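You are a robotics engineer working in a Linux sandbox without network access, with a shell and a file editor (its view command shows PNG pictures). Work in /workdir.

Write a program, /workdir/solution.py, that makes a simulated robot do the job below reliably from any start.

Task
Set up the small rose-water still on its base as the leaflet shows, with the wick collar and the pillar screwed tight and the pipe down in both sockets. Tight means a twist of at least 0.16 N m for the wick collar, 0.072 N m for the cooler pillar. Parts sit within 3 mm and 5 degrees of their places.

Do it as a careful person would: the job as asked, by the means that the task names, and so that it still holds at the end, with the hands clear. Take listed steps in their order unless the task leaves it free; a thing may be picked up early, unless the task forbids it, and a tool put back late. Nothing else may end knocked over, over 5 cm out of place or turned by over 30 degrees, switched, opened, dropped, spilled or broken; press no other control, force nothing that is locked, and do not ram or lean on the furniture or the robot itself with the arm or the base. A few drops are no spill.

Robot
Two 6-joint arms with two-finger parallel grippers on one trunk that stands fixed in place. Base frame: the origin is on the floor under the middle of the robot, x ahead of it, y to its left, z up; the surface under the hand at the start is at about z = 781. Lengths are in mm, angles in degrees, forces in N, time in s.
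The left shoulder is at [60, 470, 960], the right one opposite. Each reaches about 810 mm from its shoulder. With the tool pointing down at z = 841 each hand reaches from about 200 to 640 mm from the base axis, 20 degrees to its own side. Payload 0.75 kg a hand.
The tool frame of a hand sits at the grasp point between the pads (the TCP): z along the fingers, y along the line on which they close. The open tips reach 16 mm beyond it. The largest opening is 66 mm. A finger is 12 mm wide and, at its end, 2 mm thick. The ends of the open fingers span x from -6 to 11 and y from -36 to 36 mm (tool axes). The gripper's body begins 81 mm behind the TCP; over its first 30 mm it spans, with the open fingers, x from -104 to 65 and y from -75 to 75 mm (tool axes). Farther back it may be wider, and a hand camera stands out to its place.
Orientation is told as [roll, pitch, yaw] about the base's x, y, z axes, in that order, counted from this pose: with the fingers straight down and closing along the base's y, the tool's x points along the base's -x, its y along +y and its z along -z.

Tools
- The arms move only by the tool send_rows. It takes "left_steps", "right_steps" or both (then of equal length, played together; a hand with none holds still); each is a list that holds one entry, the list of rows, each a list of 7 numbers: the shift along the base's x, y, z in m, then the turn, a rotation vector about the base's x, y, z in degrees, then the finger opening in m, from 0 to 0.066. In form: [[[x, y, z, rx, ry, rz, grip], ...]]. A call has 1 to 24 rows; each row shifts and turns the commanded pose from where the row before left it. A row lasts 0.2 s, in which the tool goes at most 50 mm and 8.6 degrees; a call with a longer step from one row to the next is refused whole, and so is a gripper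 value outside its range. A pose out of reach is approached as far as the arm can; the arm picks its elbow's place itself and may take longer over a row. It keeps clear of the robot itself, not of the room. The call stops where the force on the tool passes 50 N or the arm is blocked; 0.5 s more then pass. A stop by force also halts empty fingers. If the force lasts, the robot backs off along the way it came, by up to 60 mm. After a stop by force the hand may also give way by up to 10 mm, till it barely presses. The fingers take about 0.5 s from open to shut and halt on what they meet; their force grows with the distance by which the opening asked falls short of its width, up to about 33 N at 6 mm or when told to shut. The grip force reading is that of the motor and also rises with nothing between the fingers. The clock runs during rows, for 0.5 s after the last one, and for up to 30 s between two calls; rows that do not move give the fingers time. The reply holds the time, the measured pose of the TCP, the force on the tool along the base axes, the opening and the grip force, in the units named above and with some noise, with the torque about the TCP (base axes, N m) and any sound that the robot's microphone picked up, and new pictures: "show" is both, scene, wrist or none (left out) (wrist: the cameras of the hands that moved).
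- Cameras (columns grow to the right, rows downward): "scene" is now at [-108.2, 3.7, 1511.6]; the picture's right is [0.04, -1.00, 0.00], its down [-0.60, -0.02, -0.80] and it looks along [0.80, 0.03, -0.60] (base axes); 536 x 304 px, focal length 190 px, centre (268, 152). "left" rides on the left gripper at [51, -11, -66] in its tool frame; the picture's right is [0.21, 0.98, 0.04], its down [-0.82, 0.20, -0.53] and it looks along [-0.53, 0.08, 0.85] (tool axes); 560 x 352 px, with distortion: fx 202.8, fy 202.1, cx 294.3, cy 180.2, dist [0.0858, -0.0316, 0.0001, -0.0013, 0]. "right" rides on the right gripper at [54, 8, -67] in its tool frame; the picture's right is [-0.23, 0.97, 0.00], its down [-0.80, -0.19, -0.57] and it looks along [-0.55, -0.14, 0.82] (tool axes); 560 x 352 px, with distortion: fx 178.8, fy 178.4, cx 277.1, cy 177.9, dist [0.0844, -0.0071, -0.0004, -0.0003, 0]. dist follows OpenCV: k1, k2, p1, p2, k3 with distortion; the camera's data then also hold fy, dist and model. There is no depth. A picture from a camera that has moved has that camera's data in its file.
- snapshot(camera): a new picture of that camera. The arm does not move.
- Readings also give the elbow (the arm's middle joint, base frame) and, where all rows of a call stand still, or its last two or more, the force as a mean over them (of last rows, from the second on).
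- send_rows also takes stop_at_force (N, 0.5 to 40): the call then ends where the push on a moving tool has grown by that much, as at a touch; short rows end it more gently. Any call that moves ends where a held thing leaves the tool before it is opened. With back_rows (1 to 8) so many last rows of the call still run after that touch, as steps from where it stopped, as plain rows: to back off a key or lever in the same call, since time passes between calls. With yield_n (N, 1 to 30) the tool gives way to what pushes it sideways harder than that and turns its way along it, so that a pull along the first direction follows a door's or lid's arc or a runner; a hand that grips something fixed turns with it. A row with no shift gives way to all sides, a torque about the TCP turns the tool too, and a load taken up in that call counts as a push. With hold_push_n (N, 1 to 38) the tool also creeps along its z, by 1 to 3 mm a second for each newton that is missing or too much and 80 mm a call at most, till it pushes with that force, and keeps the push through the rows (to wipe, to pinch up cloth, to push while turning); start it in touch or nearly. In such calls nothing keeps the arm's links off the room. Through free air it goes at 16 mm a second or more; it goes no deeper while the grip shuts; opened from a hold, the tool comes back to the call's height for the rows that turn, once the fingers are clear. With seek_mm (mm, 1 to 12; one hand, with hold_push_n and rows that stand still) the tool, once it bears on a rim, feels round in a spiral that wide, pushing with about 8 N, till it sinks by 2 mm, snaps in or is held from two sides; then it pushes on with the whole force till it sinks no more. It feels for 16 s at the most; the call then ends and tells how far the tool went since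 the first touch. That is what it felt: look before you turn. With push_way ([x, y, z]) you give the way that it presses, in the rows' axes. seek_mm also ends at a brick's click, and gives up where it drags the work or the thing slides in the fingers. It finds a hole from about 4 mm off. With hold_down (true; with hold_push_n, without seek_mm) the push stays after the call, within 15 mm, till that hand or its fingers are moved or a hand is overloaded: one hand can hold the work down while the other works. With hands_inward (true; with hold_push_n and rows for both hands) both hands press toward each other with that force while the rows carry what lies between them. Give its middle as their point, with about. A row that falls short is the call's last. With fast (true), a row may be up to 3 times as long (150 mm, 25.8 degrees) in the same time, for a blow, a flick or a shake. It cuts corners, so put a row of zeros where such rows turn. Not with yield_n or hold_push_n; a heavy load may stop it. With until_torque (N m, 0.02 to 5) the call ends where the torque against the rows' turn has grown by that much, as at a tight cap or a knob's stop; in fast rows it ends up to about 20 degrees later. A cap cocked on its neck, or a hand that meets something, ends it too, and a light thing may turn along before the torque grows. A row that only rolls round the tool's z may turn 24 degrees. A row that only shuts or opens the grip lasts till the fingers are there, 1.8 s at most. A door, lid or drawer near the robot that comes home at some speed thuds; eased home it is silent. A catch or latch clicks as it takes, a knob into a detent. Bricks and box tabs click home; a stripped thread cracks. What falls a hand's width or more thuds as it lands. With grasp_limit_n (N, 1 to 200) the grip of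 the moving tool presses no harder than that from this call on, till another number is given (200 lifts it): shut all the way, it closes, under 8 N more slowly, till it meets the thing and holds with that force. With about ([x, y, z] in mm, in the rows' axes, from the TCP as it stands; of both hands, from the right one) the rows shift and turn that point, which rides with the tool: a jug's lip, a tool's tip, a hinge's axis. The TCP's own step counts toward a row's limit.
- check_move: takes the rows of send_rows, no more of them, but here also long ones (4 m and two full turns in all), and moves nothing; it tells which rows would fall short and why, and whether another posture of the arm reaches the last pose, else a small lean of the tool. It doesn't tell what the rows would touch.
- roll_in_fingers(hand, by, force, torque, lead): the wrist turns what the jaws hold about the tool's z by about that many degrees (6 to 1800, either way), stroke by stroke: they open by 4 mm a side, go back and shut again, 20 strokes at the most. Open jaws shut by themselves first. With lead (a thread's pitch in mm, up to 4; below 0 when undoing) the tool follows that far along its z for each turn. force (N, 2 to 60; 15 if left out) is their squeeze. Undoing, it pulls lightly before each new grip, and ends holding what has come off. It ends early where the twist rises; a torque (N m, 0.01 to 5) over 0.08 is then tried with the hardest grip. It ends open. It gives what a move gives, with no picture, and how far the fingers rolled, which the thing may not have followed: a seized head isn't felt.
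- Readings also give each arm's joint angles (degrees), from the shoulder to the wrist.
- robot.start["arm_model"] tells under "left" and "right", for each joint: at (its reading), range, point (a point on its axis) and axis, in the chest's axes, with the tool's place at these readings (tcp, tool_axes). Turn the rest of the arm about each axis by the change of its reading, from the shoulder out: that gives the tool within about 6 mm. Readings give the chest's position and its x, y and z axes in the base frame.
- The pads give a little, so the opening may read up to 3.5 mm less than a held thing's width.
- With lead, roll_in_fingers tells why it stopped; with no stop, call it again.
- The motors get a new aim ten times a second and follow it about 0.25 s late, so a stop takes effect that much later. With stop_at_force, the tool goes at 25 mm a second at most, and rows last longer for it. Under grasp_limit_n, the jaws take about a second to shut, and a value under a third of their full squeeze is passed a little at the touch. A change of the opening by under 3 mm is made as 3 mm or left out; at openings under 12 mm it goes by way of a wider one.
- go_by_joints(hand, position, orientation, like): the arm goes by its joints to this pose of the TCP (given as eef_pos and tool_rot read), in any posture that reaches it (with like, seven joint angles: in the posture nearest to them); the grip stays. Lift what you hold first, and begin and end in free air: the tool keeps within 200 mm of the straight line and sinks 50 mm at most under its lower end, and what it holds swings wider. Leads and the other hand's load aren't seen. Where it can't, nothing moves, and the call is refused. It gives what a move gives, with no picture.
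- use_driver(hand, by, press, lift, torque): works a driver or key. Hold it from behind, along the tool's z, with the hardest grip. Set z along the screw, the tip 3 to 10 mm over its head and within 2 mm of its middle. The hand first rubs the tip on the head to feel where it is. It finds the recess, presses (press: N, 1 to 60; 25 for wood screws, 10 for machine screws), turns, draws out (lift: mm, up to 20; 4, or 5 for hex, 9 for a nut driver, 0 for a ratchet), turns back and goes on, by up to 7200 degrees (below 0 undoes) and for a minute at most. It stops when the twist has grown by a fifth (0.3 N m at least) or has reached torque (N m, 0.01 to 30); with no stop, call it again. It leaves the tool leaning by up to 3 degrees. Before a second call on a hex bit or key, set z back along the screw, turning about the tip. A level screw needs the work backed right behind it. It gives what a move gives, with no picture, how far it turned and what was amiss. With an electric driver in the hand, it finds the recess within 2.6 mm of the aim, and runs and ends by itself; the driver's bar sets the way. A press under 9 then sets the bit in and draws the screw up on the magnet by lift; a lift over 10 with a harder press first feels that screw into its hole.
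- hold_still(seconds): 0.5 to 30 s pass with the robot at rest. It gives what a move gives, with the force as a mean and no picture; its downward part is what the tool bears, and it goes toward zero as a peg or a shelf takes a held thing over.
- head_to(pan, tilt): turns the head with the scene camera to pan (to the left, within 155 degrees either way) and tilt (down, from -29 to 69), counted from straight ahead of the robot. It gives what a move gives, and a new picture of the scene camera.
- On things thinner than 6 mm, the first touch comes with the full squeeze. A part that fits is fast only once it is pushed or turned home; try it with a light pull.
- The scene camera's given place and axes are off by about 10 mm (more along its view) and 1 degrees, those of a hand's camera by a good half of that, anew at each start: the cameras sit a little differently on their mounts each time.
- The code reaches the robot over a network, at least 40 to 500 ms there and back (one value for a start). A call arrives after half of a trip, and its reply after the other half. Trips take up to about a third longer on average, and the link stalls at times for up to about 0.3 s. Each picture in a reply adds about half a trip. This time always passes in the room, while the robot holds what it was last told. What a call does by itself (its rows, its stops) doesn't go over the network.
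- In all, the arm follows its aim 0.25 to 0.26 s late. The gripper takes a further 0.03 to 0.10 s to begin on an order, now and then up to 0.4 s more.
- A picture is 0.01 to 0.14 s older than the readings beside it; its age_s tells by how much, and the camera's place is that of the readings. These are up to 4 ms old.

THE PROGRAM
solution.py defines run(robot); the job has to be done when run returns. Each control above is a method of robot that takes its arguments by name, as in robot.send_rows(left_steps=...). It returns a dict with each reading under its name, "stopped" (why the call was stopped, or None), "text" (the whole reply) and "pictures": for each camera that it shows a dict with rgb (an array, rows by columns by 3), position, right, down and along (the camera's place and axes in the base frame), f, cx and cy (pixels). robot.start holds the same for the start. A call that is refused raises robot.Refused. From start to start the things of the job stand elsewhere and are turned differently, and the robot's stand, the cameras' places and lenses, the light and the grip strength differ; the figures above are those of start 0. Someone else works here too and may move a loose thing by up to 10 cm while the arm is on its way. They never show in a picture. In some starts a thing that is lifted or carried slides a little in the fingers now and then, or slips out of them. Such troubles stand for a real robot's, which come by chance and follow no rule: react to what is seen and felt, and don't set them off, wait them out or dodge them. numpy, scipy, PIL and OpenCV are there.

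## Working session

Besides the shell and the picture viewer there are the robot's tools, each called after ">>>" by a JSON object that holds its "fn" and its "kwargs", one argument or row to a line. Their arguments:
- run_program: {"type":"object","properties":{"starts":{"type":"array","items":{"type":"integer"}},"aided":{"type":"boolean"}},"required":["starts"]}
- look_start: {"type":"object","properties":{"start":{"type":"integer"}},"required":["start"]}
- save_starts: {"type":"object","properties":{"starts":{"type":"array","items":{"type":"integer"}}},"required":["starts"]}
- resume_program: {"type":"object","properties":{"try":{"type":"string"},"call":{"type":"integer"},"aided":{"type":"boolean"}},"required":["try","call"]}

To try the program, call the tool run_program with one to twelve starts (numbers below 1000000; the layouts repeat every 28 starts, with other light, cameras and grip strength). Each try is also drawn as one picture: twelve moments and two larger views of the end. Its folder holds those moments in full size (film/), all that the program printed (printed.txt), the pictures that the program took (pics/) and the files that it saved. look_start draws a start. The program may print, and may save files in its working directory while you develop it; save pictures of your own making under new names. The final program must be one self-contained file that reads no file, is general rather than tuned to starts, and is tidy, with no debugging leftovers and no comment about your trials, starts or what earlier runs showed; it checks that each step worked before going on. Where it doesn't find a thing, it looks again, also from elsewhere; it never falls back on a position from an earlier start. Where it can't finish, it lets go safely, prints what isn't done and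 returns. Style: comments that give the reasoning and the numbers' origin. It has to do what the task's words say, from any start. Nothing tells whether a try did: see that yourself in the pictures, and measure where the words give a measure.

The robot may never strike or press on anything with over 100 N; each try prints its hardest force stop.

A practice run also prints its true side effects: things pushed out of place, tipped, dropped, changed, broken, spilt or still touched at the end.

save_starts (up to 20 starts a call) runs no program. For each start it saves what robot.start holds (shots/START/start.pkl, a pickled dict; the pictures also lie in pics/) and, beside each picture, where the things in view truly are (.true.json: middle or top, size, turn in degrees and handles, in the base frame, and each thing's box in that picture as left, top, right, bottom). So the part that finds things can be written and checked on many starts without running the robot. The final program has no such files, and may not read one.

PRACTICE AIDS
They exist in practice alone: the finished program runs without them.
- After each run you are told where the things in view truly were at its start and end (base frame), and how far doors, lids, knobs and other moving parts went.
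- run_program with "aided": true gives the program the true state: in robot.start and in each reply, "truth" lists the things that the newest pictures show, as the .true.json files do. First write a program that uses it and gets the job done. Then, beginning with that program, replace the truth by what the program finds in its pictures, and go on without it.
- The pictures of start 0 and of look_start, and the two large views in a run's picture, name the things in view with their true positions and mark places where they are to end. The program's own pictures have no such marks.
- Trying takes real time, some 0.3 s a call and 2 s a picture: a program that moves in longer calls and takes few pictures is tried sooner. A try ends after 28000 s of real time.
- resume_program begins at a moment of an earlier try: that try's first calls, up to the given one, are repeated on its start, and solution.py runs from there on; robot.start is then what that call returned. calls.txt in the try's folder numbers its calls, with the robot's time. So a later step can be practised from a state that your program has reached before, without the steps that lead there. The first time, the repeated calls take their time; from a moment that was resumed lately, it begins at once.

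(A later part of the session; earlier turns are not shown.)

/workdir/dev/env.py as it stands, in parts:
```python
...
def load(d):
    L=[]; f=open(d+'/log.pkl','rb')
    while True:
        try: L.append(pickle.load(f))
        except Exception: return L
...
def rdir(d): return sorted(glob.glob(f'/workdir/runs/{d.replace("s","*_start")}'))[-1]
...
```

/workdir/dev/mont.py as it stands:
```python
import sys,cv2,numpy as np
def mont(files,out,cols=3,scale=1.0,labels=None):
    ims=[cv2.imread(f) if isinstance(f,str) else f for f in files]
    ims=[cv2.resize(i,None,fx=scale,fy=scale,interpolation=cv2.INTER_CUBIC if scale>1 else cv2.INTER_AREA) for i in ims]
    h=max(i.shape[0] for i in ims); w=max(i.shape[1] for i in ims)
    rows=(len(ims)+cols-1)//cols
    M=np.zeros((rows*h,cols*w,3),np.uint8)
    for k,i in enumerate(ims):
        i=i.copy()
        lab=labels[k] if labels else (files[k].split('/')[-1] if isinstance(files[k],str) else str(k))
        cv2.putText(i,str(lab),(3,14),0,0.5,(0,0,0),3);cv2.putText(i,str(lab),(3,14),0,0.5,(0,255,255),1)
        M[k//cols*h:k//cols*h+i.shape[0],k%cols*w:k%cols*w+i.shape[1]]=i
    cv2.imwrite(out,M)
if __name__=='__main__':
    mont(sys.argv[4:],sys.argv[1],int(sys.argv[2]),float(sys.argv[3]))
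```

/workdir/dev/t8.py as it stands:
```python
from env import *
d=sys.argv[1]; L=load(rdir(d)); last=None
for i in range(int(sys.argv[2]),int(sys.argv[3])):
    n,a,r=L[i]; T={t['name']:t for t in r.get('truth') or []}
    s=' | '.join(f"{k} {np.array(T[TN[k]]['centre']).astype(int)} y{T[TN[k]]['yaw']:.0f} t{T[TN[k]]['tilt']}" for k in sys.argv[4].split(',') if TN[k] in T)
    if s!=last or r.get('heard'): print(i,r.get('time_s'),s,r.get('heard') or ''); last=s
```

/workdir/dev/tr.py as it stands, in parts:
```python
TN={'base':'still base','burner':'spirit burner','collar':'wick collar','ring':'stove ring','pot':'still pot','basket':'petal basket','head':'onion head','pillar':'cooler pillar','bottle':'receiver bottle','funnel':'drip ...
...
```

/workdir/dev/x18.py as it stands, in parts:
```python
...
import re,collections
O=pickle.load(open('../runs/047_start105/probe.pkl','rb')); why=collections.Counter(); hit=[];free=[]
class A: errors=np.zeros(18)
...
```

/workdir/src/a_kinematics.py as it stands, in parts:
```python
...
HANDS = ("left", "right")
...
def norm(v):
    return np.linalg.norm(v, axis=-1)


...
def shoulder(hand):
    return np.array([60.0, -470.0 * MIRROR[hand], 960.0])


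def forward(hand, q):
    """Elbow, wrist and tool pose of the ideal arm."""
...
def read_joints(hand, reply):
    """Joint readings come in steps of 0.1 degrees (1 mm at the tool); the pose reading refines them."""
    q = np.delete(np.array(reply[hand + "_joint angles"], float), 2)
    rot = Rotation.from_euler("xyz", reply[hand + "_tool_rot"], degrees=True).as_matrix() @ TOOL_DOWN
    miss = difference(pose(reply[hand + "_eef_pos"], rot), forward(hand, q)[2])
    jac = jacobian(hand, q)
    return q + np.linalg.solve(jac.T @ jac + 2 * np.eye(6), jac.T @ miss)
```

```bash
cd /workdir/dev && python3 - <<'E'
from env import *
import env
L=load(rdir('055s226'))
def show(lo,hi):
    for i in range(lo,hi):
        n,a,r=L[i]
        if r.get('right_eef_pos') is None: continue
        T={t['name']:t for t in r.get('truth') or []}
        q=np.delete(np.array(r['right_joint angles']),2)
        rows=np.array(a['right_steps'][0]) if 'right_steps' in a else None
        e,w,t=forward('right',q*[0,1,1,1,1,1]); lev=(np.stack([e,w,t[:3,3]])-shoulder('right'))[:,0]/1000
        p=T.get(TN['pot'])
        print(i,n[:4],r['right_eef_pos'],q.round(),r['right_contact_force'],'M%.2f'%(lev@[.87,.83,1.04]),None if rows is None else (len(rows),(rows[:,:3].sum(0)*1000).round()),p and (np.round(p['centre']),p['tilt']),(r.get('stopped') or '')[:60])
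show(450,512); print(); show(618,642); print(); show(750,780)
E
```

```text
450 send [622.0, -174.0, 908.8] [  20.   36.   87.   92.   24. -112.] [-8.4, -5.4, 3.2] M1.24 (19, array([ 274.,  300., -222.])) (array([ 666., -171.,  842.]), 0) 
452 send [637.5, -155.8, 891.4] [  22.   41.   82.   96.   22. -116.] [-9.4, -5.2, 3.8] M1.30 (3, array([ 16.,  19., -16.])) (array([ 666., -171.,  842.]), 0) 
454 send [645.2, -150.3, 885.2] [  22.   43.   79.   95.   22. -115.] [-9.1, -4.0, 4.1] M1.32 (3, array([ 7.,  6., -7.])) (array([ 666., -171.,  842.]), 0) 
455 send [647.3, -146.1, 877.7] [  22.   45.   78.   95.   22. -115.] [-9.0, -4.9, 4.7] M1.33 (3, array([ 3.,  4., -7.])) (array([ 666., -171.,  842.]), 0) 
456 send [651.7, -144.3, 875.8] [  23.   46.   76.   94.   22. -114.] [-9.9, -6.5, 2.4] M1.35 (2, array([ 3.,  2., -3.])) (array([ 666., -171.,  842.]), 0) 
457 send [651.6, -142.1, 871.2] [  23.   46.   76.   95.   22. -115.] [-9.3, -5.5, 4.4] M1.35 (1, array([ 1.,  2., -3.])) (array([ 666., -171.,  842.]), 0) 
458 send [652.1, -141.4, 871.5] [  23.   46.   76.   95.   22. -115.] [-11.4, -4.7, 3.9] M1.35 (2, array([0., 0., 0.])) (array([ 666., -170.,  842.]), 0) 
459 send [648.3, -142.7, 871.3] [  23.   46.   75.   82.   21. -102.] [15.1, 5.8, -19.4] M1.35 (9, array([ 2., -0., 71.])) (array([ 661., -170.,  843.]), 2) 
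460 send [648.3, -142.7, 871.3] [  23.   46.   75.   82.   21. -102.] [14.9, 6.3, -18.6] M1.35 (11, array([0., 0., 0.])) (array([ 661., -170.,  843.]), 2) 
461 send [651.4, -141.4, 871.8] [  23.   46.   76.   94.   21. -114.] [-0.7, 0.5, 3.1] M1.35 (4, array([ -5.,  -1., -77.])) (array([ 665., -170.,  842.]), 0) 
462 send [619.7, -158.3, 872.4] [  22.   40.   87.  106.   23. -128.] [12.4, 6.9, -8.4] M1.27 (12, array([-28., -17.,  33.])) (array([ 634., -188.,  842.]), 0) 
463 send [617.4, -161.0, 872.5] [  22.   40.   86.   95.   22. -116.] [14.6, 6.7, -21.4] M1.26 (9, array([ 2.,  0., 46.])) (array([ 630., -189.,  843.]), 2) 
464 send [617.9, -161.4, 872.6] [  22.   40.   86.   94.   22. -116.] [13.8, 5.3, -20.7] M1.26 (11, array([0., 0., 0.])) (array([ 630., -190.,  843.]), 2) 
465 send [619.8, -161.0, 873.2] [  22.   40.   88.  107.   23. -128.] [0.4, 0.3, 1.8] M1.26 (5, array([ -5.,  -1., -74.])) (array([ 634., -190.,  842.]), 0) 
466 send [587.8, -174.8, 873.1] [  22.   35.   98.  115.   26. -138.] [12.6, 5.8, -10.2] M1.18 (12, array([-29., -14.,  30.])) (array([ 603., -204.,  842.]), 0) 
467 send [587.2, -176.2, 901.9] [  22.   31.   97.  103.   24. -125.] [1.1, 1.4, -15.3] M1.17 (8, array([ 3.,  0., 45.])) (array([ 601., -204.,  872.]), 1) 
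469 send [547.2, -191.5, 892.5] [  12.   44.   72.   62.   72. -112.] [-15.8, -2.3, -4.8] M1.21 (13, array([-43., -16., -44.])) (array([ 563., -204.,  872.]), 1) 
471 send [545.8, -191.5, 876.1] [  12.   46.   73.   63.   71. -115.] [2.7, -0.3, -3.5] M1.21 (7, array([ -3.,   3., -21.])) (array([ 563., -204.,  855.]), 1) 
472 send [546.0, -186.1, 872.9] [  13.   46.   73.   64.   71. -115.] [-13.6, -3.8, -3.1] M1.22 (3, array([3., 6., 2.])) (array([ 563., -199.,  852.]), 1) 
473 send [547.1, -185.6, 872.8] [  13.   47.   72.   64.   71. -115.] [-13.8, -4.2, -4.1] M1.22 (1, array([ 0.,  0., -0.])) (array([ 565., -198.,  852.]), 1) 
474 send [547.3, -185.5, 873.0] [  13.   47.   72.   64.   71. -116.] [-2.3, -1.4, -2.9] M1.22 (1, array([-1., -2., -2.])) (array([ 565., -198.,  852.]), 1) 
475 send [546.1, -185.6, 871.5] [  13.   47.   73.   64.   71. -116.] [1.4, -0.5, -3.6] M1.22 (1, array([-2., -2., -3.])) (array([ 564., -198.,  851.]), 1) 
476 send [547.0, -187.3, 870.1] [  13.   47.   73.   64.   71. -116.] [-10.2, -1.1, -3.3] M1.22 (1, array([ 1., -2., -0.])) (array([ 564., -200.,  849.]), 1) 
477 send [546.5, -186.3, 870.1] [  13.   47.   73.   64.   71. -116.] [1.1, -1.2, -3.2] M1.22 (1, array([-2.,  4., -0.])) (array([ 564., -199.,  849.]), 1) 
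478 send [545.5, -185.6, 867.7] [  13.   47.   73.   64.   71. -116.] [-5.1, -0.5, -3.5] M1.22 (2, array([-0.,  0., -3.])) (array([ 563., -198.,  847.]), 1) 
479 send [545.7, -185.8, 866.4] [  13.   47.   73.   64.   71. -116.] [-4.3, -0.3, -3.3] M1.22 (2, array([ 2., -2., -2.])) (array([ 563., -198.,  845.]), 1) 
480 send [545.4, -185.8, 863.6] [  13.   48.   73.   64.   71. -116.] [-9.1, -1.0, -2.6] M1.22 (1, array([ 1.,  0., -2.])) (array([ 563., -199.,  842.]), 1) 
481 send [547.6, -185.6, 862.9] [  13.   48.   72.   64.   70. -117.] [-5.8, -1.7, -3.1] M1.22 (1, array([ 2., -1., -1.])) (array([ 566., -199.,  842.]), 0) 
482 send [547.7, -185.4, 862.9] [  13.   48.   73.   65.   70. -117.] [3.2, 1.8, 0.1] M1.22 (2, array([-3., -0., -3.])) (array([ 566., -199.,  842.]), 0) 
483 send [546.8, -186.0, 863.1] [  13.   48.   73.   65.   70. -117.] [4.2, 1.8, -1.5] M1.22 (1, array([-1., -1., -2.])) (array([ 565., -199.,  842.]), 0) 
484 send [546.6, -186.0, 863.1] [  13.   48.   73.   65.   70. -118.] [5.2, 2.0, 1.0] M1.22 (1, array([-1., -0., -2.])) (array([ 565., -199.,  842.]), 0) 
485 send [545.8, -186.2, 863.0] [  13.   48.   73.   65.   71. -118.] [1.8, 0.4, 1.3] M1.22 (1, array([-1., -1., -2.])) (array([ 564., -200.,  842.]), 0) 
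486 send [545.8, -186.2, 863.0] [  13.   48.   73.   65.   71. -118.] [1.7, 1.8, 2.1] M1.22 (1, array([ 0., -1., -2.])) (array([ 564., -200.,  842.]), 0) 
487 send [545.8, -186.2, 863.0] [  13.   48.   73.   65.   71. -118.] [1.7, 2.1, 2.2] M1.22 (1, array([ 0., -1., -2.])) (array([ 564., -200.,  842.]), 0) 
488 send [545.8, -186.2, 862.8] [  13.   48.   73.   65.   71. -118.] [6.0, -0.6, -1.8] M1.22 (1, array([ 0.,  7., 11.])) (array([ 564., -199.,  842.]), 0) 
489 send [544.5, -184.8, 863.2] [  13.   48.   73.   65.   71. -118.] [-5.8, -2.0, -0.3] M1.22 (2, array([0., 0., 0.])) (array([ 564., -199.,  842.]), 0) 
490 send [548.3, -219.6, 907.3] [   9.   42.   74.   63.   76. -116.] [15.5, 3.8, -3.0] M1.18 (10, array([  3., -40.,  53.])) (array([ 564., -199.,  842.]), 0) 
491 send [557.7, -230.4, 896.7] [   6.   54.   58.   66.   91. -116.] [-16.3, -1.2, 2.4] M1.25 (5, array([ 11., -10., -28.])) (array([ 564., -199.,  842.]), 0) 
493 send [553.1, -210.3, 879.4] [   8.   56.   59.   67.   88. -117.] [2.7, -0.1, 4.0] M1.25 (4, array([ -7.,  24., -21.])) (array([ 564., -199.,  842.]), 0) 
495 send [549.7, -198.9, 869.6] [  10.   57.   60.   67.   87. -118.] [-3.9, -1.5, 3.6] M1.25 (4, array([-3., 10., -9.])) (array([ 564., -199.,  842.]), 0) 
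496 send [548.1, -193.9, 863.6] [  10.   57.   59.   68.   87. -118.] [-12.7, -2.8, 3.9] M1.26 (2, array([-1.,  5., -4.])) (array([ 564., -199.,  842.]), 0) 
497 send [547.9, -190.6, 863.1] [  11.   58.   59.   68.   86. -118.] [-14.7, -2.1, 3.2] M1.26 (2, array([ 0.,  4., -0.])) (array([ 564., -199.,  842.]), 0) 
498 send [548.6, -188.4, 861.5] [  11.   58.   59.   68.   86. -118.] [-14.3, -3.2, 2.9] M1.26 (1, array([-0.,  3., -2.])) (array([ 564., -199.,  842.]), 0) 
499 send [549.1, -187.2, 861.9] [  11.   58.   59.   68.   86. -118.] [-4.7, -1.8, 3.3] M1.26 (2, array([0., 0., 0.])) (array([ 566., -199.,  842.]), 0) 
500 send [547.0, -187.1, 862.5] [  11.   58.   59.   67.   86. -116.] [31.6, 4.9, -21.4] M1.26 (9, array([ 4.,  2., 66.])) (array([ 562., -200.,  843.]), 2) 
501 send [547.0, -187.1, 862.5] [  11.   58.   59.   67.   86. -116.] [30.6, 4.9, -22.0] M1.26 (11, array([0., 0., 0.])) (array([ 562., -200.,  843.]), 2) 
502 send [549.2, -187.1, 862.2] [  11.   58.   59.   68.   85. -118.] [-1.9, -2.1, 1.4] M1.26 (5, array([ -3.,  -1., -65.])) (array([ 566., -199.,  842.]), 0) 
503 send [516.9, -205.1, 863.5] [  10.   51.   73.   68.   84. -125.] [15.3, 3.0, -11.0] M1.18 (12, array([-28., -20.,  27.])) (array([ 536., -216.,  842.]), 0) 
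504 send [517.7, -206.2, 891.5] [  10.   48.   73.   67.   85. -121.] [0.5, 0.9, -14.5] M1.18 (9, array([ 0.,  0., 40.])) (array([ 535., -217.,  871.]), 1) 
506 send [502.6, -22.2, 911.1] [  33.   40.   79.   77.   42. -106.] [-7.0, -4.4, -4.0] M1.26 (14, array([-55., 238., 138.])) (array([520., -42., 888.]), 8) stopped in row 11 (right hand): the arm was blocked; the com
508 send [565.4, -120.0, 892.1] [  22.   40.   82.   74.   43. -104.] [2.1, 0.3, -2.7] M1.24 (13, array([ 112., -218.,   87.])) (array([ 578., -143.,  868.]), 11) stopped in row 8 (right hand): the arm was blocked; the comm
510 send [585.4, -184.5, 872.6] [  16.   39.   84.   72.   43. -101.] [-1.3, -1.0, -0.8] M1.22 (9, array([  35., -123.,   86.])) (array([ 597., -204.,  846.]), 7) stopped in row 6 (right hand): the arm was blocked; the comm
511 send [583.9, -186.5, 874.1] [ 16.  39.  83.  66.  44. -94.] [14.4, 4.9, -24.4] M1.22 (9, array([ 6., -1., 70.])) (array([ 593., -205.,  849.]), 10) 

618 send [503.1, -215.0, 866.5] [  13.   49.   65.   50.   89. -118.] [-15.3, -4.2, -2.9] M1.19 (1, array([ 2.,  1., -1.])) (array([ 515., -219.,  843.]), 1) 
619 send [505.0, -214.0, 866.2] [  13.   49.   65.   50.   89. -118.] [-5.2, -1.6, -1.0] M1.19 (1, array([ 3., -2., -1.])) (array([ 517., -218.,  843.]), 1) 
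620 send [505.0, -214.0, 866.2] [  12.   49.   65.   50.   89. -118.] [-3.2, -0.1, -1.5] M1.19 (1, array([-1., -3., -3.])) (array([ 517., -218.,  843.]), 1) 
621 send [504.8, -215.1, 866.0] [  12.   49.   66.   50.   89. -119.] [4.0, 1.4, -0.5] M1.19 (1, array([-1., -1., -2.])) (array([ 517., -219.,  842.]), 1) 
622 send [503.7, -215.8, 865.7] [  12.   50.   66.   50.   89. -119.] [-6.0, 0.2, -0.9] M1.19 (1, array([-1., -1., -2.])) (array([ 516., -220.,  842.]), 1) 
623 send [503.7, -216.1, 865.6] [  12.   50.   66.   50.   89. -119.] [-11.3, -0.7, 0.7] M1.19 (1, array([ 0., -0., -1.])) (array([ 516., -220.,  842.]), 0) 
624 send [503.9, -216.6, 865.7] [  12.   50.   66.   50.   89. -119.] [-11.1, -0.8, 2.5] M1.19 (1, array([ 0., -0., -1.])) (array([ 516., -220.,  842.]), 0) 
625 send [503.9, -216.6, 865.5] [  12.   50.   66.   50.   89. -119.] [4.1, 1.5, -1.1] M1.19 (1, array([-2.,  5., 10.])) (array([ 516., -220.,  842.]), 0) 
626 send [502.1, -215.3, 865.9] [  12.   50.   66.   50.   89. -119.] [-3.9, -1.2, -0.9] M1.19 (2, array([0., 0., 0.])) (array([ 516., -220.,  842.]), 0) 
627 send [519.7, -242.9, 909.5] [   9.   48.   60.   50.   96. -114.] [-0.1, 0.7, -5.2] M1.19 (9, array([ 18., -31.,  58.])) (array([ 516., -220.,  842.]), 0) 
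628 send [391.3, -189.4, 1051.0] [ 56.  17.  76. -37.  95.  56.] [-6.3, -9.9, -4.1] M0.93 (24, array([-131.,   56.,  117.])) (array([ 516., -220.,  842.]), 0) 
629 send [493.2, -157.5, 936.1] [ 56.  57.  53. -74. 105. 113.] [-10.3, -13.4, 2.8] M1.24 (12, array([ 100.,   32., -111.])) (array([ 516., -220.,  842.]), 0) 
631 send [505.9, -174.6, 917.4] [ 54.  58.  56. -74. 102. 116.] [-0.2, 2.7, 2.6] M1.23 (4, array([ 15., -20., -21.])) (array([ 516., -220.,  842.]), 0) 
633 send [512.1, -186.9, 907.1] [ 53.  58.  58. -74. 101. 118.] [2.4, 3.5, 2.1] M1.23 (4, array([  7., -11.,  -9.])) (array([ 516., -220.,  842.]), 0) 
634 send [516.8, -190.1, 903.9] [ 52.  58.  59. -75. 100. 119.] [1.9, 3.1, 2.4] M1.23 (2, array([ 5., -4., -3.])) (array([ 516., -220.,  842.]), 0) 
635 send [519.8, -193.8, 901.9] [ 52.  58.  59. -75.  99. 119.] [0.8, 2.8, 2.3] M1.23 (2, array([ 3., -4., -3.])) (array([ 516., -220.,  842.]), 0) 
636 send [520.8, -195.7, 899.0] [ 52.  58.  59. -75.  99. 119.] [-1.1, -0.7, 2.8] M1.23 (1, array([ 1., -2., -3.])) (array([ 516., -220.,  842.]), 0) 
637 send [520.9, -195.6, 898.8] [ 52.  58.  59. -75.  99. 119.] [-7.1, -7.4, 4.5] M1.23 (2, array([0., 0., 0.])) (array([ 516., -220.,  842.]), 0) 
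638 send [519.6, -197.2, 924.9] [ 52.  55.  60. -74. 100. 116.] [6.1, 8.8, -13.9] M1.22 (8, array([-1., -0., 63.])) (array([ 514., -221.,  868.]), 1) 
640 send [504.1, -208.3, 906.7] [ 51.  52.  64. -67.  98. 105.] [-7.2, -7.9, -2.9] M1.19 (24, array([-238.,  -58.,  162.])) (array([ 487., -230.,  852.]), 15) stopped in row 5 (right hand): the force on the tool passed 
641 send [505.9, -204.9, 945.4] [ 51.  49.  62. -67. 100. 101.] [2.5, 2.9, -14.0] M1.19 (9, array([ 0., -0., 68.])) (array([ 491., -226.,  891.]), 15) 

750 send [510.6, -207.2, 866.2] [  13.   58.   51.   51.   99. -116.] [-8.3, -0.8, -2.3] M1.24 (1, array([-0., -0., -2.])) (array([ 519., -210.,  843.]), 2) 
751 send [511.0, -207.4, 865.9] [  13.   58.   51.   51.  100. -116.] [-17.6, -4.3, -0.8] M1.24 (1, array([ 1.,  1., -1.])) (array([ 520., -210.,  843.]), 1) 
752 send [511.0, -207.4, 865.8] [  13.   58.   51.   51.  100. -116.] [-12.1, -3.5, -0.3] M1.24 (1, array([ 1.,  0., -1.])) (array([ 520., -210.,  843.]), 1) 
753 send [512.2, -206.7, 865.6] [  13.   58.   51.   52.   99. -116.] [-10.2, -2.6, 1.0] M1.24 (1, array([ 1.,  0., -1.])) (array([ 521., -209.,  843.]), 1) 
754 send [512.5, -206.6, 865.4] [  13.   58.   51.   52.   99. -117.] [4.7, 1.3, 1.7] M1.24 (1, array([-1., -1., -2.])) (array([ 521., -208.,  842.]), 1) 
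755 send [512.5, -206.6, 865.4] [  13.   58.   51.   52.   99. -117.] [1.3, 0.2, 0.8] M1.24 (1, array([-1., -1., -2.])) (array([ 522., -208.,  842.]), 1) 
756 send [513.3, -203.7, 866.3] [  13.   58.   50.   51.   99. -116.] [-19.5, -4.1, -4.1] M1.25 (1, array([ 3.,  7., 14.])) (array([ 522., -206.,  844.]), 1) 
757 send [513.4, -201.9, 868.3] [  14.   58.   50.   52.   99. -116.] [-8.9, -3.1, -0.6] M1.25 (2, array([0., 0., 0.])) (array([ 523., -206.,  842.]), 0) 
758 send [537.5, -228.5, 916.6] [  10.   59.   38.   52.  107. -110.] [-14.5, -1.8, -0.2] M1.27 (10, array([ 23., -29.,  43.])) (array([ 523., -206.,  842.]), 0) 
759 send [377.9, -186.1, 1050.3] [ 58.  14.  81. -36.  91.  54.] [-4.7, -9.8, -3.8] M0.89 (24, array([-160.,   44.,  127.])) (array([ 523., -206.,  842.]), 0) 
760 send [492.4, -144.7, 935.3] [ 58.  54.  60. -77.  99. 115.] [-8.4, -12.6, 1.9] M1.23 (12, array([ 114.,   43., -111.])) (array([ 523., -206.,  842.]), 0) 
762 send [511.9, -165.6, 920.2] [ 55.  54.  63. -78.  96. 118.] [0.2, 2.6, 2.1] M1.23 (4, array([ 21., -23., -20.])) (array([ 523., -206.,  842.]), 0) 
764 send [518.2, -172.7, 907.6] [ 54.  55.  64. -78.  94. 118.] [-3.8, -4.4, 3.5] M1.23 (4, array([  6.,  -7., -11.])) (array([ 523., -206.,  842.]), 0) 
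765 send [523.0, -177.5, 904.6] [ 53.  56.  64. -78.  94. 119.] [-2.3, -0.9, 2.7] M1.23 (2, array([ 4., -5., -3.])) (array([ 523., -206.,  842.]), 0) 
766 send [525.8, -179.2, 901.2] [ 53.  56.  64. -78.  93. 119.] [-0.2, 1.0, 3.1] M1.23 (2, array([ 2., -3., -3.])) (array([ 523., -206.,  842.]), 0) 
767 send [526.5, -181.4, 899.3] [ 53.  56.  64. -78.  93. 120.] [1.2, 2.5, 2.9] M1.23 (1, array([ 1., -3., -2.])) (array([ 523., -206.,  842.]), 0) 
768 send [526.8, -181.4, 899.1] [ 53.  56.  64. -79.  93. 120.] [-1.5, 0.1, 2.2] M1.23 (2, array([0., 0., 0.])) (array([ 523., -206.,  842.]), 0) 
769 send [525.3, -183.4, 922.8] [ 52.  53.  64. -77.  94. 116.] [0.7, 0.2, -12.1] M1.22 (8, array([-0., -0., 62.])) (array([ 520., -208.,  866.]), 2) 
771 send [458.5, -41.6, 1094.6] [46. 20. 65.  3. 55.  1.] [10.0, 12.8, -4.2] M1.13 (24, array([-75., 135., 177.])) (array([ 443.,  -51., 1068.]), 20) 
772 send [460.7, 49.5, 1020.2] [  46.   29.   82.   94.   23. -109.] [1.7, -0.2, -2.8] M1.25 (19, array([   7.,   99., -104.])) (array([484.,  37., 995.]), 15) 
774 send [514.5, 125.2, 947.7] [ 48.  59.  33.  29.  35. -41.] [-18.1, -19.2, -7.0] M1.51 (8, array([ 54.,  78., -59.])) (array([524., 111., 923.]), 2) 
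775 send [510.4, 128.2, 941.4] [ 49.  58.  36.  32.  33. -45.] [11.0, 10.5, -7.0] M1.51 (1, array([-4.,  1.,  8.])) (array([521., 114., 918.]), 3) 
777 send [510.0, 128.5, 941.0] [ 49.  58.  36.  33.  32. -45.] [10.1, 10.2, -5.7] M1.51 None (array([521., 114., 917.]), 3) 
779 send [510.0, 128.5, 941.0] [ 49.  58.  36.  33.  32. -45.] [9.9, 10.2, -5.9] M1.51 None (array([521., 114., 917.]), 3) 
```

```bash
cd /workdir/dev && python3 t8.py 055s228 942 975 drum,pipe,head | cut -c1-200 | head -40; cat ../src/g_room.py
```

```text
942 1537.5 drum [ 501 -182  939] y-88 t2 | pipe [ 478 -106 1035] y-87 t1 | head [475 -23 969] y83 t0 
943 1538.9 drum [ 501 -182  939] y-88 t2 | pipe [ 476 -101 1030] y-87 t2 | head [475 -23 969] y83 t0 
944 1539.8 drum [ 501 -182  939] y-88 t2 | pipe [ 477 -101 1030] y-87 t1 | head [475 -23 969] y83 t0 
945 1540.8 drum [ 501 -182  939] y-88 t2 | pipe [ 477 -103 1026] y-87 t1 | head [475 -23 969] y83 t0 
946 1541.6 drum [ 501 -182  939] y-88 t2 | pipe [ 477 -102 1021] y-87 t1 | head [475 -23 969] y83 t0 
947 1542.6 drum [ 501 -181  939] y-88 t2 | pipe [ 477 -102 1018] y-86 t2 | head [475 -22 969] y83 t0 
949 1543.7 drum [ 501 -179  939] y-92 t2 | pipe [ 476 -100 1015] y-86 t5 | head [474 -21 970] y83 t2 
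951 1544.9 drum [ 501 -178  939] y-94 t2 | pipe [ 476  -98 1017] y-86 t4 | head [474 -21 970] y83 t2 
953 1545.8 drum [ 501 -178  939] y-94 t2 | pipe [ 476  -99 1018] y-86 t4 | head [474 -22 969] y84 t1 
955 1546.8 drum [ 501 -178  939] y-94 t2 | pipe [ 476  -98 1017] y-86 t4 | head [474 -21 969] y84 t2 
957 1547.9 drum [ 501 -175  939] y-98 t2 | pipe [ 476  -96 1015] y-85 t6 | head [475 -22 969] y84 t0 
959 1549.0 drum [ 501 -173  939] y-101 t2 | pipe [ 476  -93 1015] y-85 t6 | head [475 -22 969] y84 t0 
965 1551.8 drum [ 501 -173  939] y-101 t2 | pipe [ 475  -93 1015] y-85 t6 | head [475 -22 969] y84 t0 
967 1553.3 drum [ 501 -175  939] y-98 t2 | pipe [ 476 -100 1035] y-86 t4 | head [475 -22 969] y84 t0 
968 None drum [ 501 -175  939] y-98 t2 | pipe [ 476 -100 1035] y-86 t3 | head [475 -22 969] y84 t0 
969 1559.7 drum [ 501 -175  939] y-98 t2 | pipe [ 476 -100 1035] y-86 t4 | head [475 -22 969] y84 t0 
972 1569.2 drum [ 501 -175  939] y-98 t2 | pipe [ 476 -100 1036] y-86 t4 | head [475 -22 969] y84 t0 
# ======================================================================================
# Room for the arms
# ======================================================================================

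def ball_row(first, last, count):
    return np.linspace(first, last, count)


# The hand as balls (x, y, z, radius) in its tool frame: the fingers' rail, the small camera, the large
# one with its mount, and the wrist motor; then one finger by its edges and its core, with y counted from its pad.
HAND_BALLS = np.vstack([ball_row((x, -62, -90, 20), (x, 62, -90, 20), 6) for x in (-20, 10)]
                       + [ball_row((52, 0, -80, 21), (35, 0, -105, 25), 2),
                          ball_row((-90, 0, -119, 37), (-50, 0, -125, 30), 2),
                          ball_row((0, 0, -125, 42), (0, 0, -200, 45), 3)])
FINGER_BALLS = np.vstack([ball_row((2.5 + 2.5 * side, 1, 15, 1), (2 + 24 * side, y, -56, 5), 11)
                          for side in (-1, 1) for y in (10, 27)] + [ball_row((2.5, 6, -5, 3), (2, 18.5, -56, 10), 8)])
JOINT_LIMITS = np.array([[-70, -60, 21, -162, 15, -162], [110, 66.5, 165, 162, 120, 162]])    # plans leave room to correct


def within_limits(q):
    return ((q > JOINT_LIMITS[0]) & (q < JOINT_LIMITS[1])).all(-1)


def tool_balls(gap):
    return np.vstack([HAND_BALLS] + [(FINGER_BALLS + [0, gap / 2, 0, 0]) * [1, side, 1, 1] for side in (-1, 1)])


def arm_balls(arm, q, balls):
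    """Centres and radii of the forearm's balls and of these balls that ride on the tool."""
    elbow, wrist, _ = forward(arm.hand, q + arm.errors[:6])
    forearm = np.stack(np.linspace(elbow, wrist, 7), -2)
    return (np.concatenate([forearm, transform(true_tool(arm.hand, arm.errors, q), balls[:, :3])], -2),
            np.r_[np.full(7, 42.0), balls[:, 3]])


def ball_gap(first, second):
    """The least distance between two sets of balls; either may come in batches."""
    a, b = first[0].astype(np.float32), second[0].astype(np.float32)
    gaps = -2 * a @ np.swapaxes(b, -1, -2)
    gaps += (a * a).sum(-1)[..., None] + 1
    gaps += (b * b).sum(-1)[..., None, :]
    return (np.sqrt(gaps, out=gaps) - (first[1][:, None] + second[1]).astype(np.float32)).min((-1, -2))


def load_balls(thing, tool):
    points = transform(inverse(tool), thing.at(thing.shape.skin))
    points = points[np.unique(np.rint(points / 14), axis=0, return_index=True)[1]]
    return np.c_[points, np.full(len(points), 3.0)]


def hand_and_load(arm):
    return np.vstack([tool_balls(arm.gap)] + ([load_balls(arm.load, arm.tool)] if arm.load else []))


def inward(arm, tool):
    return unit((shoulder(arm.hand) - tool[:3, 3]) * [1, 1, 0])


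def outside(hull, points):
    return (points[..., :2] @ hull.equations[:, :2].T + hull.equations[:, 2]).max(-1)


PARKED = np.array([0.0, -22, 100, 0, 85, 0])
CLUTTER_SIZE = 22.0       # how far a foreign thing is taken to reach beyond the landmarks on it
# The robot's trunk, as far as check_move bars it: a beam across, and a column under each shoulder.
TRUNK = [Slab(pose(860 * UP), [190, 600]), *(Slab(pose(shoulder(hand) - 20 * UP), [95, 95]) for hand in HANDS)]


class Room:
    """What an arm has to keep clear of: the table with its boards, the things, the clutter, the rest of the robot."""

    def __init__(self, scene, arm, taken=None, other_at=None):
        self.arm, self.load, self.table, self.slabs = arm, taken or arm.load, scene.table, scene.slabs() + TRUNK
        self.leeway = scene.leeway
        self.carried = [thing for thing in scene.others(None) if thing.goes_with(arm)]
        skins = [thing.at(thing.shape.skin) for thing in scene.others(None)
                 if thing not in self.carried and not thing.goes_with(taken)]
        centres, radii = arm_balls(arm.other, arm.other.q if other_at is None else other_at, tool_balls(arm.other.gap))
        self.other = centres[radii > 10], radii[radii > 10]
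        self.trees = [(cKDTree(np.vstack(skins), balanced_tree=False, compact_nodes=False), 0.0),
                      (cKDTree(scene.clutter), CLUTTER_SIZE), (cKDTree(centres[radii <= 10]), 3.0)]
        self.fence = ConvexHull(np.vstack([scene.corners(), scene.corners() * [0, 1]]))       # round the kit and the robot

    def distance(self, points, enough):
        gaps = [tree.query(points, distance_upper_bound=enough + size)[0] - size for tree, size in self.trees]
        return np.min([points[..., 2] - self.table, *gaps, *(slab.distance(points) for slab in self.slabs)], 0) + self.leeway

    def clearance(self, q, balls, enough=25.0):
        centres, radii = arm_balls(self.arm, q, balls)
        gaps = [(self.distance(centres[..., group, :], radii[group].max() + enough) - radii[group]).min(-1)
                for group in (radii <= 10, radii > 10)]
        # Beside and behind the kit stand baskets and bowls, some 80 mm high, that are too plain to give landmarks.
        # The hand's body keeps away from there, but as that is a guess, it never quite bars a pose.
        body = centres[..., radii > 10, :]
        guess = (np.maximum(65 - outside(self.fence, body), body[..., 2] - self.table - 80) - radii[radii > 10]).min(-1)
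        gaps += [np.maximum(guess, 3 + guess / 50), ball_gap((centres, radii), self.other)]
        return np.minimum(np.min(gaps, 0), enough)

    def route(self, goal):
        """Stations of a free way to a posture: straight if possible, else drawn back or lifted at either end.
        With them comes the share of the wanted margin that the way keeps."""
        arm = self.arm
        balls = np.vstack([tool_balls(max(arm.gap, arm.opening))] + [load_balls(thing, arm.tool) for thing in self.carried])
        ends = np.array([arm.wanted, goal])
        tools = true_tool(arm.hand, arm.errors, ends)
        # The margin is small at the ends, so that a hand can leave a tight spot. It grows to 25 mm on the way,
        # where the arm is fast and strays most.
        least = np.clip(self.clearance(ends, balls) - 1, [-np.inf, 0], 4)

        def retreats(q, tool):
            ways = np.array([UP, inward(arm, tool), -tool[:3, 2]])
            shifts = [(50, 0, 0), (10, 0, 70), (40, 60, 0), (110, 20, 0), (40, 0, 130), (80, 140, 0), (170, 70, 0),
                      (250, 100, 0)] @ ways
            return [q, *filter(within_limits, arm.joints_for(moved(tool, shifts))), np.r_[q[0], PARKED[1:]]]

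        def spare(a, b):
            way = np.linspace(a, b, int(np.abs((b - a) * [1, 1, 1, .4, .4, .3]).max() / 0.4) + 2)
            away = [norm(difference(true_tool(arm.hand, arm.errors, way), tool) * [1, 1, 1, 2, 2, 2]) for tool in tools]
            margin = np.minimum((least[:, None] + 0.2 * np.array(away)).min(0), 25)
            some = (margin < 18) | (np.arange(len(way)) % 4 == 0)
            gaps = self.clearance(way[some], balls) - margin[some]
            return 1 + (gaps / (1.5 + 0.8 * np.maximum(margin[some], 0))).min(initial=0)

        outs, ins = ([(q, spare(end, q)) for q in retreats(end, tool)] for end, tool in zip(ends, tools))
        ways = sorted(((np.array([arm.wanted, a, b, goal]), min(x, y)) for a, x in outs for b, y in ins),
                      key=lambda way: np.abs(np.diff(way[0], axis=0)).max(1).sum())
        best, most = None, 0.0
        for way, room in ways:
            if room > most + 0.04 and (room := min(room, spare(way[1], way[2]))) > most + 0.04:
                best, most = way[1:], room
        if most < 0.8: dbg("   route", round(most, 2), least.round(1))  # dbg
        if best is None:
            raise NoPlan(f"the {arm.hand} arm has no free way")
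        return best, most
```

```bash
cd /workdir; grep -c "FAIL stall" runs/*/dbg.txt | grep -v ":0"; ls runs/*/dbg.txt | wc -l; cat dev/desc.sh; python3 - <<'E'
import glob,re
for f in sorted(glob.glob('/workdir/runs/0[45]*/dbg.txt')):
    if int(f.split('/')[3][:3])<46: continue
    cur=None; seqs=[]
    for l in open(f):
        if l.startswith('=='): cur=l.split()[1:3]
        if cur!=['seat','pipe']: continue
        l=l.strip()
        if l.startswith('above 8'): seqs.append([])
        if l.startswith('pivot') and seqs:
            v=[float(x) for x in re.findall(r'-?\d+\.\d*',l)]; p=(v[3]**2+v[4]**2+v[5]**2)**.5
        if l.startswith('down') and seqs:
            v=[float(x) for x in re.findall(r'-?\d+\.\d*',l)]; seqs[-1].append(f"{v[1]:.0f}"+(f"(p{p:.1f} b{v[0]:.1f})" if p>=1.2 else ''))
    for s in seqs: print(f.split('/')[3],' '.join(s))
E
```

```text
runs/040_start2/dbg.txt:1
runs/041_start16/dbg.txt:1
runs/042_start16/dbg.txt:2
runs/042_start2/dbg.txt:1
runs/045_start72/dbg.txt:2
runs/050_start128/dbg.txt:7
runs/055_start226/dbg.txt:7
148
#!/bin/bash
# desc.sh part runs...
p=$1; shift
for r in "$@"; do echo "== $r"; awk -v p="$p" '/^== /{f=($3==p && $2!="tighten")} f{print}' /workdir/runs/${r/s/_start}/dbg.txt | tr -d '[],' | awk '/^   down/{printf "%s/%s|%.0f ", $2,$3,$6; d=1; next} /pivot/{next} {if(d)print ""; d=0} /TRUE/{printf "T%s(%s %s %s y%s t%s) ", $2,$4,$5,$6,$8,$10} /FAIL|SOUND|spot/{print}' | cut -c1-${W:-200}; echo; done
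046_start102 18(p2.1 b0.8) 15 14 11 9(p1.4 b0.7) 5 4(p1.4 b0.7) 2(p3.6 b1.7) 2(p3.9 b1.9)
046_start103 15 14 13 5 0
046_start106 14 6 5 6 4(p1.8 b1.9) 8 9 8 9 8 6 5 3 2(p1.3 b1.5) 2(p1.7 b0.3)
046_start107 16 16 14 13 8 5 2 1
046_start108 16 15 13 12 9 6 3 1 -0
046_start109 18 15 10 7 6 6 4 2 0
046_start110 18 13 12(p1.3 b1.5) 13 9 6 2 1
049_start111 17 14 13 9 6 4 4 3 2 0 0
049_start112 17 13 9 3 1(p1.4 b1.1) 0 0
049_start113 16 12 6 5 6 6 5 4 2 2 1 1 0 0(p1.3 b2.0)
049_start114 16 12 12 14 14 11 8 2 1 1 1 0 -3(p1.2 b1.4)
049_start115 19 16 13 10 9 6 3 1 -0 -0
049_start116 16 10 8 4 5 2 2(p1.3 b1.1) 3 3 2 2 2 2
049_start117 14 14 12 11 10 3 2 0 0
049_start118 14 13 12 12 6 2 -1 -1
049_start119 21 16 14(p1.4 b1.5) 14 13 13 12(p1.7 b1.8) 10 8(p3.4 b4.0) 3 2 0(p1.3 b0.3) -0
049_start120 19 18 15 12 8 3 1 -0 -0
050_start121 14 12 7 4 4 3 2 1 1 1 0 0
050_start122 16(p1.5 b1.7) 15 13 12 6 4 2 1 -0 -0
050_start123 17(p2.0 b1.5) 16 14 10 10(p1.4 b1.6) 5 4(p2.1 b2.2) 3 0 -0(p1.3 b1.8)
050_start125 18 17 14 14 14 10 9 4 3 3 2 0(p1.3 b1.8) 1(p1.2 b0.9)
050_start126 18 14 12 11 10 5 3 1 1 0 0
050_start127 15 12 6 4 2 1 0 -0 -0
050_start128 16(p1.4 b1.0) 15 15 14 14 12(p1.6 b0.9) 7 2 1(p2.1 b2.3) 1 1 1 0 -0(p1.3 b0.3)
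050_start132 18 21 20 9 8 7 6 4 4 2 1 0 -1 -1
055_start224 17 12(p1.6 b1.4) 11 10 8 7 2 -1 -1
055_start225 18 13 9 8 8 5 2 2 3 1 1 1
055_start226 16 14 10 7 3 0 -0
055_start227 11(p1.9 b1.1) 7(p1.4 b0.9) 4 5 4 0 0
055_start228 13 10(p2.2 b1.9) 12 13 12(p1.7 b1.4) 10(p3.2 b3.1) 10 10 10 10(p3.5 b2.9)
055_start228 16(p1.6 b1.7) 15 13 7 6 4 4 3 1 0 0(p1.7 b2.3)
055_start229 19(p1.3 b1.1) 16 14 13 11 7 6 4 2 2 0(p2.1 b1.3) 0
055_start230 14 11(p1.2 b0.7) 8(p1.2 b1.0) 6(p1.2 b1.1) 8 8 6 3 3 1 1 1
055_start231 17 14 11 5 3 2 2 1 1 0 1 1 1 1 1
055_start232 19 18 18 17 16 13 7 6 3 1 1 0 1 0
```

```bash
cd /workdir && cat runs/050_start128/printed.txt | cut -c1-170 | sed -n 4,14p; cd dev; cat > st.py <<'E'
from env import *
def M(q,m=0.6):
    e,w,t=forward('right',q*[0,1,1,1,1,1]); lev=(np.stack([e,w,t[:3,3]])-shoulder('right'))[:,0]/1000
    return lev@[.87,.83,.44+m],lev[2]
# every call in which a hand that holds the pot is told to rise
for d in sys.argv[1:]:
    L=load(rdir(d)); prev=None; out=[]
    for i,(n,a,r) in enumerate(L):
        if r.get('right_eef_pos') is None: continue
        for h in HANDS:
            if prev and h+'_steps' in a and 52<r[h+'_finger_gap']<58 and r[h+'_grip_force']>20:
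                T={t['name']:t for t in r.get('truth') or []}; p=T.get(TN['pot'])
                if p is None or np.linalg.norm(np.array(p['centre'])-r[h+'_eef_pos'])>80: continue
                rows=np.array(a[h+'_steps'][0]); q=read_joints(h,r); q0=read_joints(h,prev)
                dz=rows[:,2].sum()*1000
                if dz>38 and np.linalg.norm(rows[:,:2].sum(0))<0.012:
                    out.append(f"{i}:M{M(q0)[0]:.2f} {dz:.0f}>{r[h+'_eef_pos'][2]-prev[h+'_eef_pos'][2]:.0f} F{r[h+'_contact_force'][2]:.0f}")
        prev=r
    print(d,' | '.join(out))
E
python3 st.py $(ls -d ../runs/0{45,46,49,50,55}_start*/log.pkl | sed 's#../runs/##; s#_start#s#; s#/log.pkl##') 2>&1 | cut -c1-260
```

```text
Starting over with the burner: stopped in row 4 (right hand): the force on the tool passed its limit at 50 N (the readings are from after the stop); the commanded pose is
Starting over with the burner: stopped in row 5 (right hand): the force on the tool passed its limit at 50 N (the readings are from after the stop); the commanded pose is
Seated the burner: 0.4 mm aside, 0.7 mm up, 0.1 degrees off.
Seated the ring: 0.6 mm aside, 1.1 mm up, 0.3 degrees off.
Starting over with the pot: the pot does not come up.
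Seated the pot: 0.8 mm aside, 1.0 mm up, 0.8 degrees off.
Seated the basket: 0.7 mm aside, 0.0 mm up, 0.8 degrees off.
Seated the head: 0.9 mm aside, 0.7 mm up, 0.5 degrees off.
Seated the pillar: 0.0 mm aside, 4.1 mm up, 0.0 degrees off.
Tightened the pillar: 1660 degrees, 0.27 N m.
Seated the bottle: 0.8 mm aside, -0.3 mm up, 0.3 degrees off.
045s30 
045s42 388:M1.01 60>34 F-9
045s45 359:M0.63 52>39 F-9
045s48 
045s49 369:M0.95 55>25 F-15
045s53 329:M1.18 65>33 F-9
045s60 344:M1.00 61>36 F-10
045s72 360:M1.11 64>27 F-14 | 389:M1.37 68>3 F-16 | 396:M1.15 69>30 F-14
045s74 540:M1.11 55>30 F-8
045s80 389:M1.11 62>31 F-10
046s101 
046s102 329:M1.10 59>33 F-9
046s103 356:M0.91 51>33 F-10
046s104 423:M0.88 56>34 F-10 | 918:M1.38 72>32 F-10 | 950:M0.79 56>36 F-10
046s105 363:M0.96 57>31 F-10
046s106 449:M1.30 69>28 F-10
046s107 468:M1.25 64>28 F-12
046s108 415:M0.48 50>35 F-12
046s109 376:M1.18 64>25 F-12
046s110 409:M1.28 73>22 F-12
049s111 335:M1.09 61>24 F-14
049s112 
049s113 320:M0.84 55>33 F-10
049s114 503:M1.35 73>34 F-9 | 533:M1.41 80>39 F-9
049s115 412:M0.93 60>34 F-9
049s116 346:M1.00 56>34 F-11
049s117 
049s118 318:M1.09 42>34 F-7
049s119 354:M1.00 60>30 F-11
049s120 363:M1.07 63>34 F-9
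050s121 441:M0.87 58>36 F-11
050s122 393:M0.62 50>32 F-13
050s123 353:M0.95 59>36 F-9
050s124 422:M1.29 68>32 F-9
050s125 420:M1.08 64>27 F-13
050s126 406:M1.02 63>37 F-9
050s127 
050s128 405:M1.08 62>30 F-13 | 449:M1.41 52>0 F-14 | 453:M1.34 42>0 F-16 | 457:M1.26 42>16 F-14 | 460:M1.18 42>20 F-14 | 466:M1.01 41>25 F-15 | 469:M0.93 41>32 F-15
050s130 542:M1.12 58>32 F-10
050s132 426:M0.86 56>32 F-10
055s224 388:M1.24 65>29 F-11
055s225 324:M0.84 56>31 F-12
055s226 459:M1.35 71>-0 F-19 | 463:M1.27 46>0 F-21 | 467:M1.18 45>29 F-15 | 500:M1.26 66>1 F-21 | 504:M1.18 40>28 F-14 | 511:M1.22 70>2 F-24 | 514:M1.13 41>36 F-14 | 601:M1.24 64>7 F-18 | 604:M1.15 41>30 F-14 | 638:M1.23 63>26 F-14 | 641:M1.19 68>39 F-14 | 728
055s227 401:M1.11 61>30 F-12
055s228 323:M1.00 58>33 F-10
055s229 
055s230 328:M1.09 58>35 F-9
055s231 366:M1.00 59>32 F-11
055s232 352:M1.07 65>36 F-8
055s234 
```

```bash
cd /workdir && grep -n "FAIL" runs/050_start128/dbg.txt | cut -c1-140 | head -5; grep -h "force on the tool passed\|arm was blocked" runs/04[5-9]*/printed.txt runs/05*/printed.txt | cut -c1-90 | sort | uniq -c; grep -l "force on the tool passed\|arm was blocked" runs/04[5-9]*/printed.txt runs/05*/printed.txt; n=$(grep -n "FAIL" runs/050_start128/dbg.txt | head -1 | cut -d: -f1); sed -n "$((n-28)),$((n+30))p" runs/050_start128/dbg.txt | cut -c1-150; grep "FAIL burner" runs/050_start128/dbg.txt | rev | cut -c1-6 | rev
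```

```text
247:FAIL burner stopped in row 4 (right hand): the force on the tool passed its limit at 50 N (the readings are from after the stop); the co
250:FAIL burner stopped in row 5 (right hand): the force on the tool passed its limit at 50 N (the readings are from after the stop); the co
324:FAIL stall
376:FAIL stall
377:FAIL stall
      1 Starting over with the burner: stopped in row 4 (right hand): the force on the tool passed
      1 Starting over with the burner: stopped in row 5 (right hand): the force on the tool passed
      1 Starting over with the pot: stopped in row 11 (right hand): the arm was blocked; the comma
      1 Starting over with the pot: stopped in row 4 (left hand): the arm was blocked; the command
      1 Starting over with the pot: stopped in row 5 (right hand): the force on the tool passed it
      1 Starting over with the pot: stopped in row 6 (right hand): the arm was blocked; the comman
      1 Starting over with the pot: stopped in row 8 (right hand): the arm was blocked; the comman
runs/045_start72/printed.txt
runs/050_start128/printed.txt
runs/055_start226/printed.txt
     TRUE 223 collar dist-seat 0.5 yaw 122 tilt 25/25
   grip 28.3 29.0 33.0
   stroke 1110 0.145 0.163 34.0 1 [ 0. -0.  0.]
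     TRUE 228 collar dist-seat 0.1 yaw 101 tilt 25/25
   grip 28.3 29.0 32.9
   stroke 1130 0.578 0.598 38.0 2 [ 0. -0.  0.]
     TRUE 233 collar dist-seat -0.8 yaw 98 tilt 26/26
   grip 29.0 29.0 33.1
   stroke 1150 0.722 0.745 38.0 3 [ 0. -0.  0.]
     TRUE 238 collar dist-seat 0.5 yaw 98 tilt 26/26
   grip 28.3 29.0 33.0
   stroke 1170 0.488 0.496 38.0 4 [-0.  0.  0.]
     TRUE 243 collar dist-seat 0.5 yaw 98 tilt 26/26
   check burner 0.65 440 [ 2.3 -1.   1.6 -7.3 -8.2  1.2]
   check burner 0.39 376 [-0.4  0.3 -1.4  2.3  2.3 -0.5]
   verify collar 0.53 607 [ 1.7 -1.1  9. ]
     TRUE 248 collar dist-seat 0.3 yaw 98 tilt 26/26
   check burner 0.55 364 [-0.6  0.3  0.1  2.   3.3 -1.1]
   verify collar 0.31 896 [ 0.3 -1.   0.8]
     TRUE 251 collar dist-seat 0.3 yaw 98 tilt 26/26
   check burner 0.52 276 [-1.6 -0.  -0.2  2.   0.7  0.2]
   verify collar 0.37 1139 [ 0.3 -1.2  0.9]
     TRUE 254 collar dist-seat 0.1 yaw 98 tilt 26/26
   gone? base 0.28 3075
== seat burner call 254 t 445.1
  meet 16.4 [ 459.  -17. 1003.] 34.0
burner 35.1 [('right', 49, 110), ('left', 51, 25)]
  meet 16.8 [ 460.  -35. 1044.] 35.0
FAIL burner stopped in row 4 (right hand): the force on the tool passed its limit at 50 N (the readings are from after the stop); the commanded pose i
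== recover burner call 257 t 455.6
   inhand burner 0.43 533 [-0.8  0.  -1.1 -0.4 -1.3  1.2]
FAIL burner stopped in row 5 (right hand): the force on the tool passed its limit at 50 N (the readings are from after the stop); the commanded pose i
== recover burner call 259 t 457.8
   inhand burner 0.57 532 [ 0.5 -0.1 -1.3  0.2 -0.5 -0.3]
   review base 0.82 10470 [-0.3  0.5  0.   0.   0.   0.1]
   review collar 0.33 71 [ 0.6  0.1 -0.4 -0.  -0.   0. ]
   review ring 0.8 413 [-0.4 -0.2  0.   0.7  0.9 -0. ]
   review pot 0.44 345 [ 1.1 -0.4 -0.3 -0.4 -0.4  0. ]
   review basket 0.52 1384 [-0.4  0.   0.3  0.9  0.6 -0. ]
   review head 0.47 604 [ 0.6 -0.9 -0.1 -0.3 -0.4 -0. ]
   review pillar 0.64 1280 [ 0.8  1.1 -0.2  0.3 -0.2 -0. ]
   review bottle 0.66 2452 [ 0.1  0.4 -0.   0.4  0.   0. ]
   review funnel 0.59 93 [ 0.4  0.4 -1.1  0.3 -0.   0. ]
   review drum 0.57 4886 [-0.2 -0.4 -0.4 -0.5  0.3 -0.3]
   review pipe 0.75 2279 [-1.3  1.9  0.7  2.8  1.7  0.4]
== seat burner call 285 t 500.3
  meet 17.5 [461.  -2. 992.] 28.0
burner 36.8 [('right', 49, 112), ('left', 51, 20)]
  meet 18.9 [438.  44. 985.] 30.0
   inhand burner 0.5 490 [-0.5 -0.1 -0.3 -0.2  0.5  0.6]
   check base 0.82 1257 [ 0.1 -0.6 -0.  -0.1 -0.1 -0.1]
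   check base 0.78 1418 [ 0.1  0.3  0.4  0.  -0.1 -0. ]
   check base 0.83 300 [-0.1  0.1 -0.4  0.   0.   0.2]
   sight burner 0.48 2170 [-0.1  1.7 -0.4  1.  -0.1  0.5]
     TRUE 294 burner [  55.1 -111.3  161.6] yaw -57 tilt 29 base 547,23,-91
   check burner 0.53 750 [-0.5  1.8  0.2 -0.4  0.8 -0.4]
   check burner 0.51 776 [ 0.1 -0.   0.3 -0.3  0.2 -0.2]
   approach [ 0.3 -0.4  0.6  1.1  0.2 -0.4] [-8.2, 7.0, -0.5]
   grip 49.7 50.7 32.1bash: rev: command not found
bash: rev: command not found
```

```bash
cd /workdir/dev; cat > st2.py <<'E'
from env import *
import collections
W=collections.defaultdict(list)
for d in sys.argv[1:]:
    L=load(rdir(d)); prev=None; seen=set()
    for i,(n,a,r) in enumerate(L):
        if r.get('right_eef_pos') is None: continue
        for h in HANDS:
            if prev and h+'_steps' in a and r[h+'_finger_gap']>1 and r[h+'_grip_force']>20:
                rows=np.array(a[h+'_steps'][0]); dz=rows[:,2].sum()*1000
                if dz>38 and np.linalg.norm(rows[:,:2].sum(0))<0.012 and r[h+'_eef_pos'][2]-prev[h+'_eef_pos'][2]>15:
                    T0={t['name']:t for t in prev.get('truth') or []}
                    up=[t['name'] for t in r.get('truth') or [] if t['name'] in T0 and 'centre' in t and t['centre'][2]-T0[t['name']]['centre'][2]>10]
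                    if up: W[up[0]].append(round(-r[h+'_contact_force'][2],1))
        prev=r
for k,v in W.items(): print(k,len(v),np.percentile(v,[0,10,50,90,100]).round(1))
E
python3 st2.py $(ls -d ../runs/0{45,46,49,50,55}_start*/log.pkl | sed 's#../runs/##; s#_start#s#; s#/log.pkl##') 2>&1 | cut -c1-260
```

```text
spirit burner 102 [5.8 6.3 7.8 9.1 9.7]
wick collar 57 [2.4 5.9 7.  8.  8.7]
stove ring 55 [ 6.4  7.1  8.7 10.9 11.8]
still pot 66 [ 6.9  8.7 10.5 14.4 15.3]
petal basket 50 [3.9 6.2 7.  7.9 9.2]
onion head 49 [ 6.   6.9  7.9  9.9 11.1]
cooler pillar 47 [4.8 5.9 6.8 7.6 8.2]
receiver bottle 57 [4.7 6.1 7.5 9.  9.8]
drip funnel 45 [4.7 5.7 7.5 8.2 8.9]
cooler drum 50 [-3.4  6.7  8.2  9.3  9.9]
swan neck pipe 48 [4.7 5.9 7.1 8.3 9.5]
kitchen scale tare button 1 [5.7 5.7 5.7 5.7 5.7]
```

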